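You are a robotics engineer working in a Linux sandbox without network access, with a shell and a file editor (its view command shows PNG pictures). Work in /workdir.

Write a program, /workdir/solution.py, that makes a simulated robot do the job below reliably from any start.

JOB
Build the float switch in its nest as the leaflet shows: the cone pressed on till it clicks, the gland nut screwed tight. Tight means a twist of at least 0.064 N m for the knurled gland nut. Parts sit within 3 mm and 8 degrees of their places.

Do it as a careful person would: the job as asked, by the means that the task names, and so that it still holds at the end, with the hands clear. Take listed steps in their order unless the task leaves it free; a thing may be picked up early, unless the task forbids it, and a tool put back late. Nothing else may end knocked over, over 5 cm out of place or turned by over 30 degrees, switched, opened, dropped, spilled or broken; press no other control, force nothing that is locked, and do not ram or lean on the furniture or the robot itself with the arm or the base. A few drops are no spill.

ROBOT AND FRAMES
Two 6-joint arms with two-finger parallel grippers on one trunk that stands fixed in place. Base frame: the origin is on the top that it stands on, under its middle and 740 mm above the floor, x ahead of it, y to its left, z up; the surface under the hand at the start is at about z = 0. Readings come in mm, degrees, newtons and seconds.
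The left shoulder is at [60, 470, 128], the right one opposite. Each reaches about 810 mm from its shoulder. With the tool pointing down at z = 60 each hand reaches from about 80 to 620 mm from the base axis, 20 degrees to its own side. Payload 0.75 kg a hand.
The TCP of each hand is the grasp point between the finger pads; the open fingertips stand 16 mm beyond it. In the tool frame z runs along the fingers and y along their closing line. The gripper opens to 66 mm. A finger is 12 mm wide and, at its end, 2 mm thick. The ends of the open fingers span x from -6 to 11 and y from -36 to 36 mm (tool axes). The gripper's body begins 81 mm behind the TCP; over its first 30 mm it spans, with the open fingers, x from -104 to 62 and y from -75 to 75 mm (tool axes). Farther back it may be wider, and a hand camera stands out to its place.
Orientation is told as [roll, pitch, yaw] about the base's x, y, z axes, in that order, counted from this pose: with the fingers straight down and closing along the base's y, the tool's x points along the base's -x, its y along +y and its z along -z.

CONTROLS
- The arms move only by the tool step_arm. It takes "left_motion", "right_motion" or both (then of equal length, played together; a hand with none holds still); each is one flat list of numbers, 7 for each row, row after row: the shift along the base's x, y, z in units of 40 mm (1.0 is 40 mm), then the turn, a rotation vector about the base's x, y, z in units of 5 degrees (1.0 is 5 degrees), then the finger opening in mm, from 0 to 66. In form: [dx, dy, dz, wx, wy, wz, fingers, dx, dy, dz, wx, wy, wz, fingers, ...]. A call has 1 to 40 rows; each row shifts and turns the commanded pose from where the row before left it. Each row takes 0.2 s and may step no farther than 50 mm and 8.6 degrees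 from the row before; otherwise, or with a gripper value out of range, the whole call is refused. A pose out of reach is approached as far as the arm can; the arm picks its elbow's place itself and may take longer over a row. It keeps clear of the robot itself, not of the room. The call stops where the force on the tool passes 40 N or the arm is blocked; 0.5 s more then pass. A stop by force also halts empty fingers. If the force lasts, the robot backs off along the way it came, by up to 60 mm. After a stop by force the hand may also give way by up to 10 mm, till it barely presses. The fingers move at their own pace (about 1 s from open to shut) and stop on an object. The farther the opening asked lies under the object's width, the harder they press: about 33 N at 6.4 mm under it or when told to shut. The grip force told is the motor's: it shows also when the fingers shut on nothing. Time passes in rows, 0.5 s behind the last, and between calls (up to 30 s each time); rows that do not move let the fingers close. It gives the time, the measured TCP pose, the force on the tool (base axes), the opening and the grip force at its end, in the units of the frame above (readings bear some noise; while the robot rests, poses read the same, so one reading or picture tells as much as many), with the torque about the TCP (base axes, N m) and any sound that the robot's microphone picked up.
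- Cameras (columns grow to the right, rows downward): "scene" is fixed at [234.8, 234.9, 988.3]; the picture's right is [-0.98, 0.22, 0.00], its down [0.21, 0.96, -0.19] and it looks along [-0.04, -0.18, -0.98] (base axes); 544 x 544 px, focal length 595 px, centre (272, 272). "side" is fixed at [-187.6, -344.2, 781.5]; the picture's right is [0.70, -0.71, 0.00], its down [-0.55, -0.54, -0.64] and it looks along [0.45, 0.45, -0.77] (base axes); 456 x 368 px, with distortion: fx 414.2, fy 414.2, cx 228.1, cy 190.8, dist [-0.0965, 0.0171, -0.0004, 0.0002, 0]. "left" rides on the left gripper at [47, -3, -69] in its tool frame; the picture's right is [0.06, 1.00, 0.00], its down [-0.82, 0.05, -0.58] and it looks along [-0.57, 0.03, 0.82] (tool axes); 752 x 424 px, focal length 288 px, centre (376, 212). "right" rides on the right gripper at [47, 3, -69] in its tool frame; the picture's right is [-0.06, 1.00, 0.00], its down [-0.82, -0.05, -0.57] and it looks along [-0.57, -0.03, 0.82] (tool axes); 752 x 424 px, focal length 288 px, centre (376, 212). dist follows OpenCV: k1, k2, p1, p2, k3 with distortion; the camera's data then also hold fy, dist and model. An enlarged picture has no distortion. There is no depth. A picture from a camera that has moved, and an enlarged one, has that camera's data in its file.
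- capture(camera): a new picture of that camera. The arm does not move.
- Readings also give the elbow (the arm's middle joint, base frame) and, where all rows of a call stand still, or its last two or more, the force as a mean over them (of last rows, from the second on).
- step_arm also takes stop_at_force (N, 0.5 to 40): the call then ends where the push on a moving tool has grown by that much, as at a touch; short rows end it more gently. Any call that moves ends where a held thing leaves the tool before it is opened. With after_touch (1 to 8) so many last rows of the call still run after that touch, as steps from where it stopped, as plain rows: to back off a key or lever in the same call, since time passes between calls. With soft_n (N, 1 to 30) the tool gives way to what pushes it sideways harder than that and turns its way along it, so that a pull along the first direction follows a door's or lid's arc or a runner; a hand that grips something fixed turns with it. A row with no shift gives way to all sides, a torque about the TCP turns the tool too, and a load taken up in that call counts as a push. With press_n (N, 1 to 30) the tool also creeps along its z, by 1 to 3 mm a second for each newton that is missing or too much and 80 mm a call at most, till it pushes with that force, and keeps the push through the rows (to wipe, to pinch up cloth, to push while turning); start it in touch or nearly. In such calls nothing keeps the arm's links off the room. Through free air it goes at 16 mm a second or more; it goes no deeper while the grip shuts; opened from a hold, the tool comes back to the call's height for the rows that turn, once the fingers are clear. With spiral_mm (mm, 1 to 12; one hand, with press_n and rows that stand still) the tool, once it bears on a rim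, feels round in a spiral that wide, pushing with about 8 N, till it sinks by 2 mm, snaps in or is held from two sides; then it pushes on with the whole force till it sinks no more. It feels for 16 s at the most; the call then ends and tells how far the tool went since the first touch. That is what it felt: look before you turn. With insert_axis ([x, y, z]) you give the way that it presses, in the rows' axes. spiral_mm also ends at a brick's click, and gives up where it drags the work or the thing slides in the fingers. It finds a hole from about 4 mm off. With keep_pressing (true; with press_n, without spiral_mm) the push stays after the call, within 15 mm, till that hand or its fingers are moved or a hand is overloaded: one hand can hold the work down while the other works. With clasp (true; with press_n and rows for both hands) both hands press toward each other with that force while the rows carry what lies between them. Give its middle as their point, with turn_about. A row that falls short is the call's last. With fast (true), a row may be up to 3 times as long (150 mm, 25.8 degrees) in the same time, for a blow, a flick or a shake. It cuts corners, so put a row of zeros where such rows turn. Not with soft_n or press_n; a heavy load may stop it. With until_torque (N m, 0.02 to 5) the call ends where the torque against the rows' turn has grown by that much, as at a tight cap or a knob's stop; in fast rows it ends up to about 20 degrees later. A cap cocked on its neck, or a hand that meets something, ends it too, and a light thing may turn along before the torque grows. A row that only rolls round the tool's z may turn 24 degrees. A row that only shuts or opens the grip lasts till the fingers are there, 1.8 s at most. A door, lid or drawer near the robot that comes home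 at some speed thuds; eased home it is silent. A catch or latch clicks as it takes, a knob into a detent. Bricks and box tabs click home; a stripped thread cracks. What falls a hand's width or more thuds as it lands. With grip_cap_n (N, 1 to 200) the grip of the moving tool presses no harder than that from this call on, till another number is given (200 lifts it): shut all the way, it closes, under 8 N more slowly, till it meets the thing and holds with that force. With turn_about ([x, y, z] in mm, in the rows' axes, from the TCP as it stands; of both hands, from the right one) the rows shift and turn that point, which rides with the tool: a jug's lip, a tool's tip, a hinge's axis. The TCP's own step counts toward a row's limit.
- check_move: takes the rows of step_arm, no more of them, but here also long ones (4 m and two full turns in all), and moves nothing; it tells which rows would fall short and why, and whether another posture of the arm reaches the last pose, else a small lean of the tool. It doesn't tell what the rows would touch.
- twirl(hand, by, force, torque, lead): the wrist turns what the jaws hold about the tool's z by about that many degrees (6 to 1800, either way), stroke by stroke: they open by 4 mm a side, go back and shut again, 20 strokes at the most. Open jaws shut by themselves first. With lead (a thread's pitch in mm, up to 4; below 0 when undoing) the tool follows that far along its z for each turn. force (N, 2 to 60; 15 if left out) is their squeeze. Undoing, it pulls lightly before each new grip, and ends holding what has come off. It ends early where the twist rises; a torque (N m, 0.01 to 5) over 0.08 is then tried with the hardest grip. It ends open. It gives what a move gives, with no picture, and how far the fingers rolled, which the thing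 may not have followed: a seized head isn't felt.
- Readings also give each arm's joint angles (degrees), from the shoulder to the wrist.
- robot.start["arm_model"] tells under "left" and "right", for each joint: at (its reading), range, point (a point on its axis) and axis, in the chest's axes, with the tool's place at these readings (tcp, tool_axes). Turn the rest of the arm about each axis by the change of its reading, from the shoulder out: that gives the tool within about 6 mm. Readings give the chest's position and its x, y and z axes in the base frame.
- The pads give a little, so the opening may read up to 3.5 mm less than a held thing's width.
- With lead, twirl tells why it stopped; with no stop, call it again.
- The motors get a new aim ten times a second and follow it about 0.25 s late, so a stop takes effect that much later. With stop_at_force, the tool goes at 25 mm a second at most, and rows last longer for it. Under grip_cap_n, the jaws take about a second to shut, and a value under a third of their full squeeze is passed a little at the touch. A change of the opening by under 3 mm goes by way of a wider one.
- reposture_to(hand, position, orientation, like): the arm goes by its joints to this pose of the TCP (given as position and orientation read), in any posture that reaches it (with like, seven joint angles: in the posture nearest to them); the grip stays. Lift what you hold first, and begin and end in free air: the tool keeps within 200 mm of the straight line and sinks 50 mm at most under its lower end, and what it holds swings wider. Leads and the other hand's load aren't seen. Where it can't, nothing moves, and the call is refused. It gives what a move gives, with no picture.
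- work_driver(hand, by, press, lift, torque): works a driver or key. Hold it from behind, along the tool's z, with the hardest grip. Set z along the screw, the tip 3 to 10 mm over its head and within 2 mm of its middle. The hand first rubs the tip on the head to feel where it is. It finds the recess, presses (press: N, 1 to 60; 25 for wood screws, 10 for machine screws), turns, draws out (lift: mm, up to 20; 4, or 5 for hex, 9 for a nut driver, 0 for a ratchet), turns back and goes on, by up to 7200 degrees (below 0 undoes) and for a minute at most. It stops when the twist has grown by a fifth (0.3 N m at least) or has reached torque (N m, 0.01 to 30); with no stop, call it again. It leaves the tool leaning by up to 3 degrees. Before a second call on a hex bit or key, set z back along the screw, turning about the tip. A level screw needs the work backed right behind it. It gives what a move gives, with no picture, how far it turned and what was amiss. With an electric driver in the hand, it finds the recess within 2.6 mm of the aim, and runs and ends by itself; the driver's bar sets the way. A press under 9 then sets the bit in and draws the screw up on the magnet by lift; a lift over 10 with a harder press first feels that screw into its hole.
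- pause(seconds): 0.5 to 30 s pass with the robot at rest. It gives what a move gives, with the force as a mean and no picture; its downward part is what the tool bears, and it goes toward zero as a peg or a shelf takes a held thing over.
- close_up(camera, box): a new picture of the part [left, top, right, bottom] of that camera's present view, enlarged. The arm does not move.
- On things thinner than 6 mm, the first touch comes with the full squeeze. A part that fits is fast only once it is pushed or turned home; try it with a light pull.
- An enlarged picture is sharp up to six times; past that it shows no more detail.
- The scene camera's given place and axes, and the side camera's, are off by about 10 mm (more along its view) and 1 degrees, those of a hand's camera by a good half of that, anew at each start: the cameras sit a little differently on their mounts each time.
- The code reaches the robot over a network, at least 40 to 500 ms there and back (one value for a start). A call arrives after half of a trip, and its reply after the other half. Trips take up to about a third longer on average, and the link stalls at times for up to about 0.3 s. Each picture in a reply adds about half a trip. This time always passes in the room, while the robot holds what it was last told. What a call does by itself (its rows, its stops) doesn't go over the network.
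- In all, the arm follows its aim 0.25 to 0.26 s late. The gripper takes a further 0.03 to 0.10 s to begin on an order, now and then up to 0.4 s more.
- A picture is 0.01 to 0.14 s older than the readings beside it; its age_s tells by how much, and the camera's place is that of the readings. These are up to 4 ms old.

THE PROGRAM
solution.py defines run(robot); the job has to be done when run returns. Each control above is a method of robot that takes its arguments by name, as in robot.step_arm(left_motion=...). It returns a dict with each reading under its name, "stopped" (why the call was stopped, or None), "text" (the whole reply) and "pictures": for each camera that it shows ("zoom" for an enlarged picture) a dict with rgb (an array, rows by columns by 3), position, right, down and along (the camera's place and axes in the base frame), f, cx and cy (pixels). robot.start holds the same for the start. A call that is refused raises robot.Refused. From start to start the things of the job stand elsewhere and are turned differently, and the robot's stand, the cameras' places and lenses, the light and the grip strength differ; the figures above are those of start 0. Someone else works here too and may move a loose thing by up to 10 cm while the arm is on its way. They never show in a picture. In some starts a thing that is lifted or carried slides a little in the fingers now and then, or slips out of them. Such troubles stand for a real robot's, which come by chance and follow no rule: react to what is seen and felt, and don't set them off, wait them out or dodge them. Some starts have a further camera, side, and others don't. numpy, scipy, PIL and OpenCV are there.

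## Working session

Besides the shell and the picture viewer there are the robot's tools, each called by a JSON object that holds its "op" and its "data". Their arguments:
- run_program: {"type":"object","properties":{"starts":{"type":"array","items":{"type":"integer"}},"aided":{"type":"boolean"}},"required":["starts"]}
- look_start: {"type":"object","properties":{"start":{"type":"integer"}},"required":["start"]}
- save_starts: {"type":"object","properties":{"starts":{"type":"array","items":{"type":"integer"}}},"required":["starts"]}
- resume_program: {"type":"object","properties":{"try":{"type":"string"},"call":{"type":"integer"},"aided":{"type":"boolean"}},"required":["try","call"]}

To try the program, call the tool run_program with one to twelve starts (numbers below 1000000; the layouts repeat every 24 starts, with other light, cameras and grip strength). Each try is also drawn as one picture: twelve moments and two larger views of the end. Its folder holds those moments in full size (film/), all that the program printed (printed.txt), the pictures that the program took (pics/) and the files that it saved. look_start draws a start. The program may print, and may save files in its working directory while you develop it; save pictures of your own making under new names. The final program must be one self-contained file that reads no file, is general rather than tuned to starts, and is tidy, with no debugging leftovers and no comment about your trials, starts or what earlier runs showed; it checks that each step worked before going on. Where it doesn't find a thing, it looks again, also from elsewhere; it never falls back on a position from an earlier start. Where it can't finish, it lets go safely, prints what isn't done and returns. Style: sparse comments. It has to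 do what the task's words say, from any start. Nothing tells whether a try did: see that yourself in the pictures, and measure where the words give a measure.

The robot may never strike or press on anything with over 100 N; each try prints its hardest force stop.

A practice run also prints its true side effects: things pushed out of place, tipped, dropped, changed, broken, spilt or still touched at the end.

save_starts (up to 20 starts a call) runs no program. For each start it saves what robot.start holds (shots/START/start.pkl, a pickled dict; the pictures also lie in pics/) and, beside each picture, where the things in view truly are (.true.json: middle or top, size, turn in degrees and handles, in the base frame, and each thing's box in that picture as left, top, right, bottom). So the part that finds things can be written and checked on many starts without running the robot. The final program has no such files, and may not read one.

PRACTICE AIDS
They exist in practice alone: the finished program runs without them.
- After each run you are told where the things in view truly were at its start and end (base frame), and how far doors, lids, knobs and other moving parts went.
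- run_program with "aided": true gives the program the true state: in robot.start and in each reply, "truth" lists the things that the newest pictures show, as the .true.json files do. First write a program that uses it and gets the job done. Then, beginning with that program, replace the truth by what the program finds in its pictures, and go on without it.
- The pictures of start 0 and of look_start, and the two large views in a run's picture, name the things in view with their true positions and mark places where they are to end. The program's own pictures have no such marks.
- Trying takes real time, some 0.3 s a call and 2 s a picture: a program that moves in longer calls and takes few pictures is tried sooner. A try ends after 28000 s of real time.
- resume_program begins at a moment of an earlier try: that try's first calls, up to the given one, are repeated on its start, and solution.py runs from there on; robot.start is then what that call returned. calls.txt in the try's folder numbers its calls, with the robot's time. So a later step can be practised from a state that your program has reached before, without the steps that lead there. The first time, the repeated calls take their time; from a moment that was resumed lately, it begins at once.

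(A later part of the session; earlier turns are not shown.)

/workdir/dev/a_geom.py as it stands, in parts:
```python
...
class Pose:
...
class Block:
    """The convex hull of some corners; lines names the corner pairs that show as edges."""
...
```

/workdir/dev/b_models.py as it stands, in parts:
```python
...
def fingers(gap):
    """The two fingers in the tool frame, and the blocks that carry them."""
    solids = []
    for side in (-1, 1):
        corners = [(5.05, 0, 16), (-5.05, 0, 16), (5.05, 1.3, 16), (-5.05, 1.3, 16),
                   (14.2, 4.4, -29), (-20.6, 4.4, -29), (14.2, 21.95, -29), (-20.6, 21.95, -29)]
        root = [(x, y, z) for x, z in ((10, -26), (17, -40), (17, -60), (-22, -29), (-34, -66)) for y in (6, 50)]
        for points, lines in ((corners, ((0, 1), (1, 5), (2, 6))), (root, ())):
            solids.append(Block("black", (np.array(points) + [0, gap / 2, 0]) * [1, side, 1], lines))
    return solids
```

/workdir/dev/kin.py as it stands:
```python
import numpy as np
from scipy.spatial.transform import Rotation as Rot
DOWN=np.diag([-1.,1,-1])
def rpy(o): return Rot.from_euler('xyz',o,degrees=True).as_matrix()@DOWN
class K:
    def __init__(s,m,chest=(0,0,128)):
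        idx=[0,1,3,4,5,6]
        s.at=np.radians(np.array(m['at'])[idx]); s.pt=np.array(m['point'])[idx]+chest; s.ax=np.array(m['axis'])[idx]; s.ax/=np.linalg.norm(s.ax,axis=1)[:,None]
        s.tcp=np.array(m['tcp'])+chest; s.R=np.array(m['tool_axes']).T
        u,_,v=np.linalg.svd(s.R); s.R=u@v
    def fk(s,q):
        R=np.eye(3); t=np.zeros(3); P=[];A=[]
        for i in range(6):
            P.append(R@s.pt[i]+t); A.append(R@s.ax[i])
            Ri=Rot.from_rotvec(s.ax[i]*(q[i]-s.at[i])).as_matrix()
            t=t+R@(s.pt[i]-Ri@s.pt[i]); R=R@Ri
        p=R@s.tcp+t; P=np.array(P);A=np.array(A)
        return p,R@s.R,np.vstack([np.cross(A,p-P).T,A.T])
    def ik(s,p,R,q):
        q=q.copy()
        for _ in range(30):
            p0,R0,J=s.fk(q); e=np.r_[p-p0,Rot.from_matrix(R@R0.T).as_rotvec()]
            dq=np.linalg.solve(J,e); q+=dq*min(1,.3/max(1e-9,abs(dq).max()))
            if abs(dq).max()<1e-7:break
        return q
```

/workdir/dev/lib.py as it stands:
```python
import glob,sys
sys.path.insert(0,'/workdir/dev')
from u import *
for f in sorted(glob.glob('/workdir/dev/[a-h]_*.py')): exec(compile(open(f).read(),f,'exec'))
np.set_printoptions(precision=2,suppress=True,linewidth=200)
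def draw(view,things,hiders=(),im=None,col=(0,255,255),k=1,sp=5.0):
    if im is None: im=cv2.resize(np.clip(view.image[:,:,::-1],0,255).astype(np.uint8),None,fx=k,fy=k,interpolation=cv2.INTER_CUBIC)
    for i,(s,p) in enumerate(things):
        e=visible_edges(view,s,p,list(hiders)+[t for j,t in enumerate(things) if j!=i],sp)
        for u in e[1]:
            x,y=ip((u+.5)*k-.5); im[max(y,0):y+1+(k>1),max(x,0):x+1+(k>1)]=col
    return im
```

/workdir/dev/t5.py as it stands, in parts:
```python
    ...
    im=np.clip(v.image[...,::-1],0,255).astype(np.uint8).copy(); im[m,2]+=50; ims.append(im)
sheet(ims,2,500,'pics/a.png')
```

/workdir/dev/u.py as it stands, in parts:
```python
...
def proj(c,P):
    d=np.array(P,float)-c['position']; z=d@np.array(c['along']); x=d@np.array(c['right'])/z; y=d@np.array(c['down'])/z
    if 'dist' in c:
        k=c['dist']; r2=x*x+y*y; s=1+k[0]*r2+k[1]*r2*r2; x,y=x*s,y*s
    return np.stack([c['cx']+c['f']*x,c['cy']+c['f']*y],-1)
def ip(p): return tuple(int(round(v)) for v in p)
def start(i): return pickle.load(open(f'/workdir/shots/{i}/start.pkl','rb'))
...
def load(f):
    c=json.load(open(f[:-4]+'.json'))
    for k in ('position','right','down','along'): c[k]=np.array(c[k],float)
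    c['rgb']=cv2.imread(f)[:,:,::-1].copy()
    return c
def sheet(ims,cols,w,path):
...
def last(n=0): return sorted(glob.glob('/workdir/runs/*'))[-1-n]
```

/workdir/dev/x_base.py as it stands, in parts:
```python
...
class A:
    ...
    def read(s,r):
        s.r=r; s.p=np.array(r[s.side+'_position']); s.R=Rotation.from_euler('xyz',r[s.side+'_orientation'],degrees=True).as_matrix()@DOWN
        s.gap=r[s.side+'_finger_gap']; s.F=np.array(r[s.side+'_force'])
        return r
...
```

{"op": "run_program", "data": {"starts": [23,7]}}

```text
start 23: the program ran to its end; ended at 301 s after 224 calls; force stops 0; side effects: none; picture: runs/011_start23/film.png
truly, at the start (base frame, mm): float cup middle [110.0, -56.0, 25.0], turned 130.0 degrees; ball guide middle [161.0, 285.0, 25.0], turned -83.0 degrees; steel ball middle [192.0, -115.0, 10.0], turned -170.0 degrees; microswitch carrier middle [281.0, 21.0, 13.0], turned 50.0 degrees; float gasket middle [118.0, 161.0, 4.0], turned 167.0 degrees; float cone middle [264.0, 357.0, 30.0], turned 177.0 degrees; knurled gland nut middle [218.0, 149.0, 11.0], turned 64.0 degrees; ball rest middle [200.0, -170.0, 6.0], turned 90.0 degrees
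truly, at the end (base frame, mm): float cup middle [110.0, -56.0, 25.0], turned 130.0 degrees; ball guide middle [161.0, 285.0, 25.0], turned -83.0 degrees; steel ball middle [192.0, -115.0, 10.0], turned -170.0 degrees; microswitch carrier middle [281.0, 21.0, 13.0], turned 50.0 degrees; float gasket middle [118.0, 161.0, 4.0], turned 167.0 degrees; float cone middle [264.0, 357.0, 30.0], turned 177.0 degrees; knurled gland nut middle [218.0, 149.0, 11.0], turned 64.0 degrees; ball rest middle [200.0, -170.0, 6.0], turned 90.0 degrees

start 7: the program ran to its end; ended at 229 s after 224 calls; force stops 0; side effects: none; picture: runs/011_start7/film.png
truly, at the start (base frame, mm): float cup middle [308.0, -248.0, 25.0], turned -166.0 degrees; ball guide middle [137.0, 45.0, 25.0], turned -167.0 degrees; steel ball middle [215.0, -286.0, 10.0], turned -104.0 degrees; microswitch carrier middle [-16.0, -316.0, 13.0], turned 111.0 degrees; float gasket middle [251.0, -1.0, 4.0], turned -81.0 degrees; float cone middle [75.0, -166.0, 30.0], turned -118.0 degrees; knurled gland nut middle [71.0, 42.0, 11.0], turned 81.0 degrees; ball rest middle [150.0, -320.0, 6.0], turned 90.0 degrees
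truly, at the end (base frame, mm): float cup middle [308.0, -248.0, 25.0], turned -166.0 degrees; ball guide middle [137.0, 45.0, 25.0], turned -167.0 degrees; steel ball middle [215.0, -286.0, 10.0], turned -104.0 degrees; microswitch carrier middle [-16.0, -316.0, 13.0], turned 111.0 degrees; float gasket middle [251.0, -1.0, 4.0], turned -81.0 degrees; float cone middle [75.0, -166.0, 30.0], turned -118.0 degrees; knurled gland nut middle [71.0, 42.0, 11.0], turned 81.0 degrees; ball rest middle [150.0, -320.0, 6.0], turned 90.0 degrees
```

```bash
cd /workdir; python3 - <<'E'
import sys; sys.path.insert(0,'dev')
from u import *
rows=[]
for d in (last(1),last()):
    log=pickle.load(open(d+'/log.pkl','rb'))
    for side in('left','right'):
        c=np.array([l[1] for l in log if l[0]==side]); m=np.array([l[2] for l in log if l[0]==side])
        row=[]
        for j in range(6):
            im=np.full((240,300,3),255,np.uint8)
            for g in range(-4,5): cv2.line(im,(150+35*g,0),(150+35*g,240),(230,230,230)); cv2.line(im,(0,120+40*g),(300,120+40*g),(230,230,230))
            pts=np.column_stack([150+35*c[:,j],120-80*(c[:,j]-m[:,j])]).astype(np.int32)
            cv2.polylines(im,[pts],False,(200,0,0),1)
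            for p in pts: cv2.circle(im,tuple(int(v) for v in p),1,(0,0,255),-1)
            cv2.putText(im,f'{side} j{j}',(3,12),0,.45,(0,0,0)); row.append(im)
        rows.append(np.hstack(row))
cv2.imwrite('pics/a.png',np.vstack(rows))
E
```

```text
(no output)
```

View /workdir/pics/a.png

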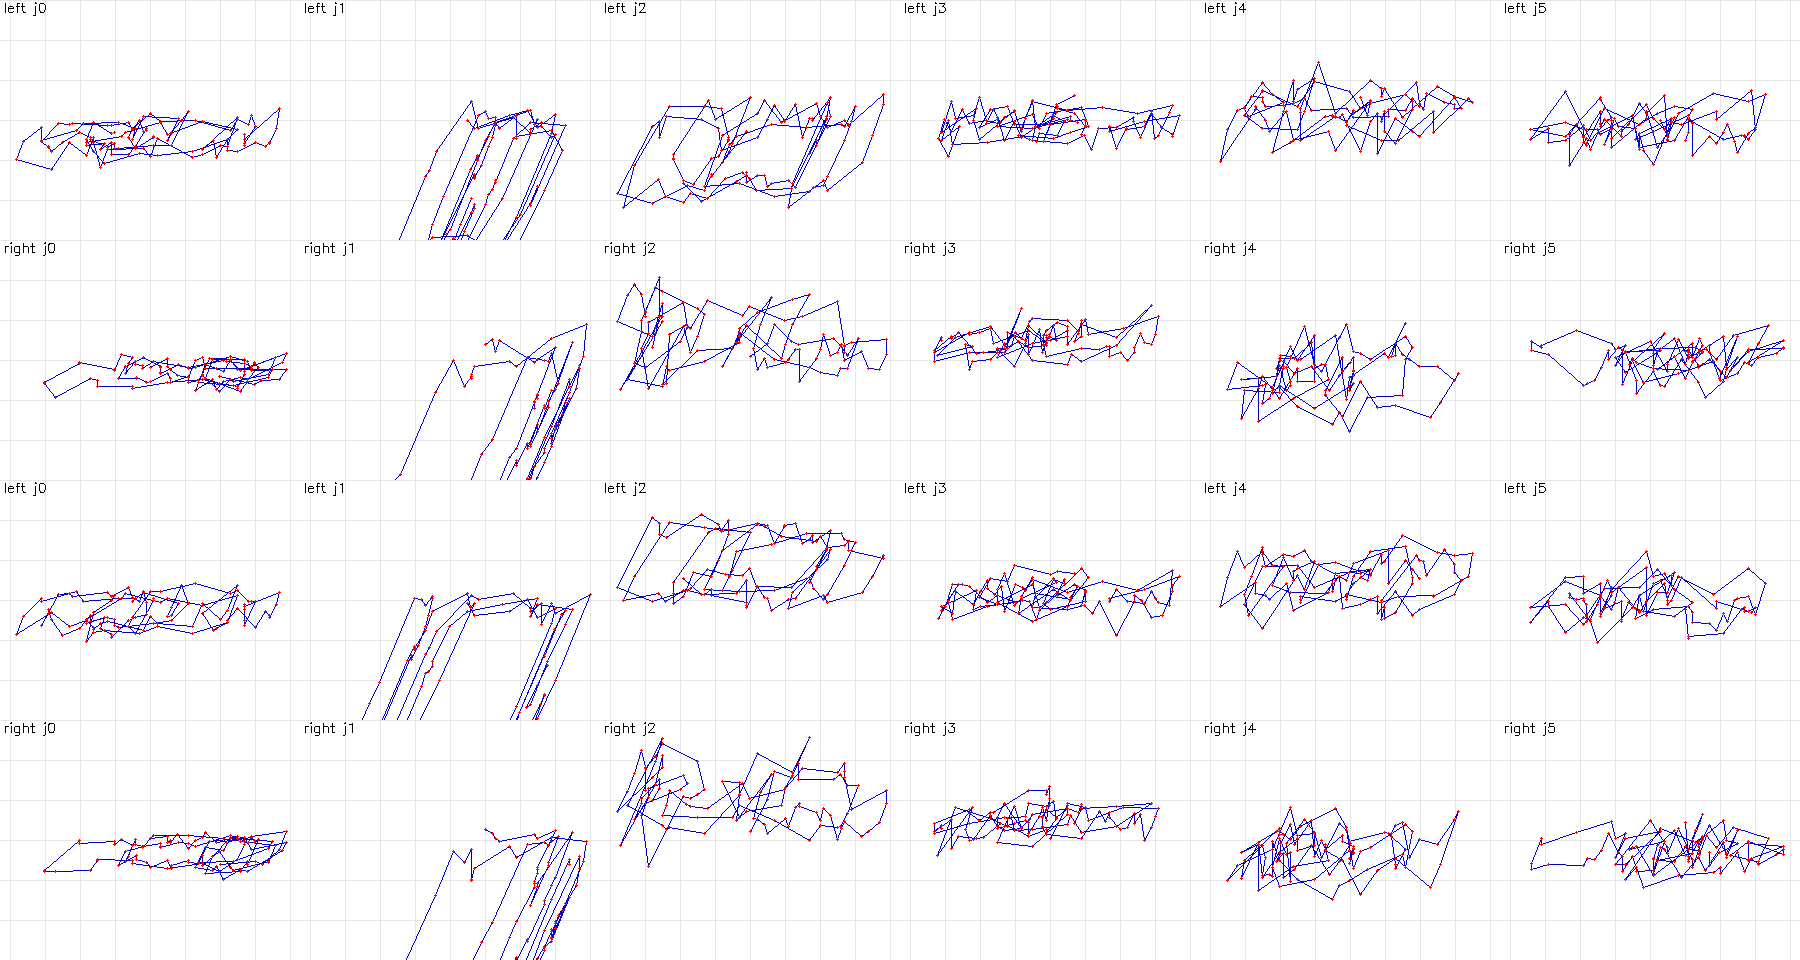

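```bash
cd /workdir; python3 - <<'E'
import sys; sys.path.insert(0,'dev')
from u import *
from scipy.optimize import minimize_scalar
np.set_printoptions(precision=2,suppress=True,linewidth=200)
for d in (last(1),last()):
    log=pickle.load(open(d+'/log.pkl','rb'))
    for side in('left','right'):
        c=np.array([l[1] for l in log if l[0]==side]); m=np.array([l[2] for l in log if l[0]==side]); tau=np.array([l[3] for l in log if l[0]==side])
        e=c-m; dc=np.diff(c,axis=0,prepend=c[:1]*0)
        print(d[-7:],side,'range',np.percentile(e,97,0)-np.percentile(e,3,0))
        for j in range(6):
            def play(w):
                s=0;o=[]
                for x in dc[:,j]: s=np.clip(s+x,-w,w); o.append(s)
                return np.array(o)
            best=None
            for w in np.arange(0.02,1.5,.02):
                X=np.column_stack([play(w),dc[:,j],c[:,j],np.ones(len(c))]+([e[:,1],e[:,2]] if j==4 else [e[:,0]] if j in(3,5) else []))[5:]
                y=e[5:,j]-X[:,0]; b=np.linalg.lstsq(X[:,1:],y,rcond=None)[0]; r=(y-X[:,1:]@b).std()
                if best is None or r<best[0]: best=r,w,b
            print('   j',j,'rms %.3f w %.2f'%best[:2],best[2],'corr tau %.2f'%np.corrcoef(e[:,j],tau[:,j])[0,1],'tau range',np.percentile(tau[:,j],[3,97]))
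E
```

```text
start23 left range [0.53 1.93 1.28 0.53 0.88 0.71]
   j 0 rms 0.085 w 0.12 [ 0.05  0.01 -0.2 ] corr tau -0.54 tau range [-0.44  0.45]
   j 1 rms 0.104 w 0.78 [ 0.08 -0.01 -0.85] corr tau -0.61 tau range [-1.52  2.06]
   j 2 rms 0.143 w 0.36 [ 0.13  0.02 -0.38] corr tau -0.87 tau range [-3.6   3.59]
   j 3 rms 0.105 w 0.08 [ 0.05  0.01 -0.11 -0.26] corr tau -0.32 tau range [-0.3   0.27]
   j 4 rms 0.150 w 0.08 [ 0.22 -0.    0.12  0.03 -0.  ] corr tau -0.36 tau range [-2.35  2.03]
   j 5 rms 0.143 w 0.02 [ 0.2   0.   -0.06  0.19] corr tau -0.31 tau range [-0.06  0.06]
start23 right range [0.41 2.67 1.14 0.54 1.04 0.62]
   j 0 rms 0.067 w 0.08 [ 0.05  0.   -0.17] corr tau -0.33 tau range [-0.46  0.55]
   j 1 rms 0.146 w 1.14 [ 0.02  0.04 -1.2 ] corr tau -0.54 tau range [-1.77  2.48]
   j 2 rms 0.212 w 0.16 [ 0.17 -0.04  0.26] corr tau -0.51 tau range [-3.27  4.3 ]
   j 3 rms 0.106 w 0.06 [ 0.1   0.02  0.23 -0.13] corr tau -0.27 tau range [-0.23  0.23]
   j 4 rms 0.182 w 0.04 [ 0.21  0.02  0.01  0.11 -0.27] corr tau 0.00 tau range [-2.34  2.97]
   j 5 rms 0.143 w 0.06 [ 0.13 -0.    0.   -0.14] corr tau -0.24 tau range [-0.05  0.05]
_start7 left range [0.58 1.97 1.03 0.59 0.82 0.78]
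   j 0 rms 0.087 w 0.16 [ 0.03  0.01 -0.12] corr tau -0.57 tau range [-0.47  0.51]
   j 1 rms 0.090 w 0.82 [ 0.08 -0.   -0.91] corr tau -0.55 tau range [-1.46  1.89]
   j 2 rms 0.111 w 0.36 [ 0.03 -0.03  0.46] corr tau -0.87 tau range [-3.15  3.4 ]
   j 3 rms 0.123 w 0.08 [ 0.06  0.01  0.03 -0.18] corr tau -0.38 tau range [-0.28  0.33]
   j 4 rms 0.134 w 0.18 [ 0.11 -0.01  0.22  0.01  0.05] corr tau -0.26 tau range [-2.26  1.71]
   j 5 rms 0.167 w 0.02 [ 0.21 -0.01  0.    0.19] corr tau -0.28 tau range [-0.05  0.05]
_start7 right range [0.44 2.64 1.09 0.58 0.85 0.66]
   j 0 rms 0.058 w 0.14 [ 0.03  0.   -0.18] corr tau -0.55 tau range [-0.57  0.65]
   j 1 rms 0.136 w 1.12 [-0.    0.06 -1.33] corr tau -0.51 tau range [-2.06  2.84]
   j 2 rms 0.200 w 0.24 [ 0.06 -0.02  0.53] corr tau -0.68 tau range [-3.82  4.39]
   j 3 rms 0.107 w 0.04 [ 0.13  0.02  0.23 -0.22] corr tau -0.23 tau range [-0.26  0.27]
   j 4 rms 0.165 w 0.04 [ 0.25  0.01  0.    0.04 -0.17] corr tau -0.01 tau range [-2.76  3.1 ]
   j 5 rms 0.134 w 0.06 [ 0.16 -0.01 -0.12  0.04] corr tau -0.51 tau range [-0.04  0.06]
```

```bash
cd /workdir
python3 - <<'E'
s=open('dev/b_models.py').read()
s=s.replace('''        for points, lines in ((corners, ((0, 1), (1, 5), (2, 6))), (root, ())):
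            solids.append(Block("black", (np.array(points) + [0, gap / 2, 0]) * [1, side, 1], lines))
''','''        for points, lines in ((corners, ((0, 1), (1, 5), (2, 6))), (root, ())):
            solids.append(Block("black", (np.array(points) + [0, gap / 2, 0]) * [1, side, 1], lines))
''')
# finger model: tip centre at x = 2.3, pitched by the hand-eye result
import numpy as np,cv2
R=cv2.Rodrigues(np.radians([0,0.55,0]))[0]
for p in [(5.05, 0, 16), (-5.05, 0, 16),(14.2, 4.4, -29), (-20.6, 4.4, -29)]:
    print((R@(np.array(p)-[0,0,16])+[2.6,0,16]).round(2))
E
cat > dev/t8.py <<'E'
exec(open('/workdir/dev/lib.py').read())
from kin import K
ims=[]
def tool(r,s): return Pose(r[s+'_position'],Rotation.from_euler('xyz',r[s+'_orientation'],degrees=True).as_matrix()@DOWN)
HAND=[(x,y,-100,22) for x,y in ((0,0),(0,30),(0,-30),(0,58),(0,-58))]+[(47,0,-72,18),(40,0,-100,20),(-45,0,-105,22),(-85,0,-108,26),(-115,0,-115,30),(0,0,-140,42),(0,0,-195,48)]
for i,cam in ((0,'side'),(14,'side'),(3,'scene'),(4,'scene'),(10,'scene'),(6,'scene')):
    st=start(i); c=st['pictures'][cam]; im=cv2.resize(c['rgb'][:,:,::-1],None,fx=2,fy=2)
    im=(255*(im/255.)**.6).astype(np.uint8)
    def ball(P,r,col=(0,255,255)): cv2.circle(im,ip(proj(c,P)*2),int(2*r*c['f']/((P-c['position'])@c['along'])),col,1)
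    for s in('left','right'):
        T=tool(st,s); m=st['arm_model'][s]; pt=np.array(m['point'])+[0,0,128]
        for h in HAND: ball(T(h[:3]),h[3])
        for k in np.linspace(0,1,5): ball(pt[1]+k*(pt[3]-pt[1]),55,(255,255,0)); ball(pt[3]+k*(pt[5]-pt[3]),38,(255,0,255))
        for a in range(0,360,15): cv2.circle(im,ip(2*proj(c,pt[1]*[1,1,0]+[105*math.cos(a*DEG),105*math.sin(a*DEG),10])),2,(0,0,255),-1)
    for z in range(100,700,100): ball(np.array([-8-(z-50)*.27,0,z]),20,(0,0,255))
    ims.append(im)
sheet(ims,3,620,'pics/a.png')
E
python3 dev/t8.py
```

```text
[ 7.65  0.   15.95]
[-2.45  0.   16.05]
[ 16.37   4.4  -29.13]
[-18.43   4.4  -28.8 ]
```

View /workdir/pics/a.png

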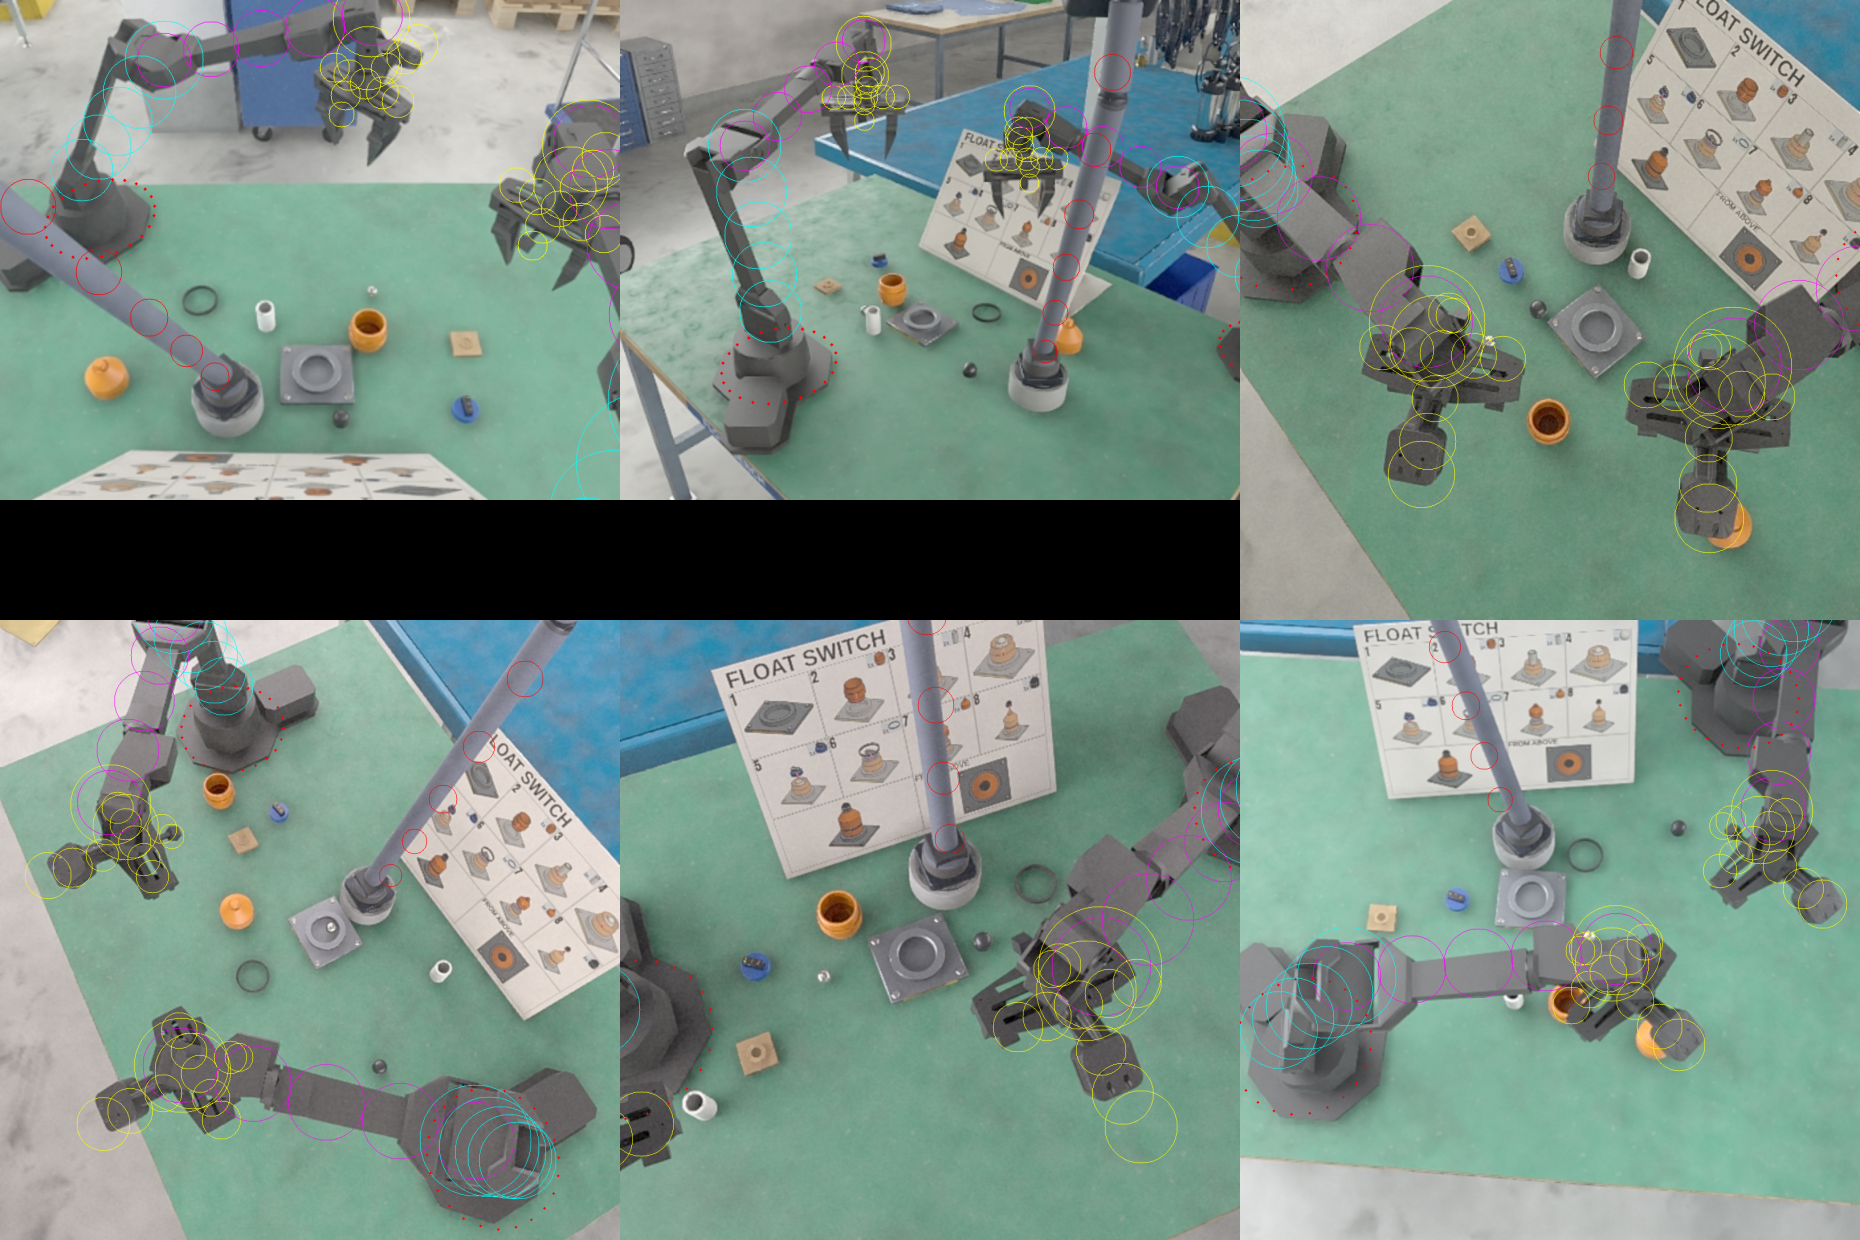

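```bash
cd /workdir; ls; ls dev; wc -l dev/*.py
```

```text
dev
pics
runs
shots
solution.py
start0
a_geom.py
b_models.py
c_fit.py
e1.py
e2.py
e3.py
e4.py
fits23.pkl
kin.py
lib.py
log_nest23.pkl
log_parts23.pkl
obs23.pkl
t1.py
t2.py
t3.py
t4.py
t5.py
t6.py
t7.py
t8.py
u.py
x_base.py
  208 dev/a_geom.py
   30 dev/b_models.py
  204 dev/c_fit.py
   17 dev/e1.py
   25 dev/e2.py
   21 dev/e3.py
   16 dev/e4.py
   25 dev/kin.py
   12 dev/lib.py
   13 dev/t1.py
   12 dev/t2.py
   47 dev/t3.py
   54 dev/t4.py
   20 dev/t5.py
   19 dev/t6.py
   35 dev/t7.py
   17 dev/t8.py
   28 dev/u.py
   34 dev/x_base.py
  837 total
```

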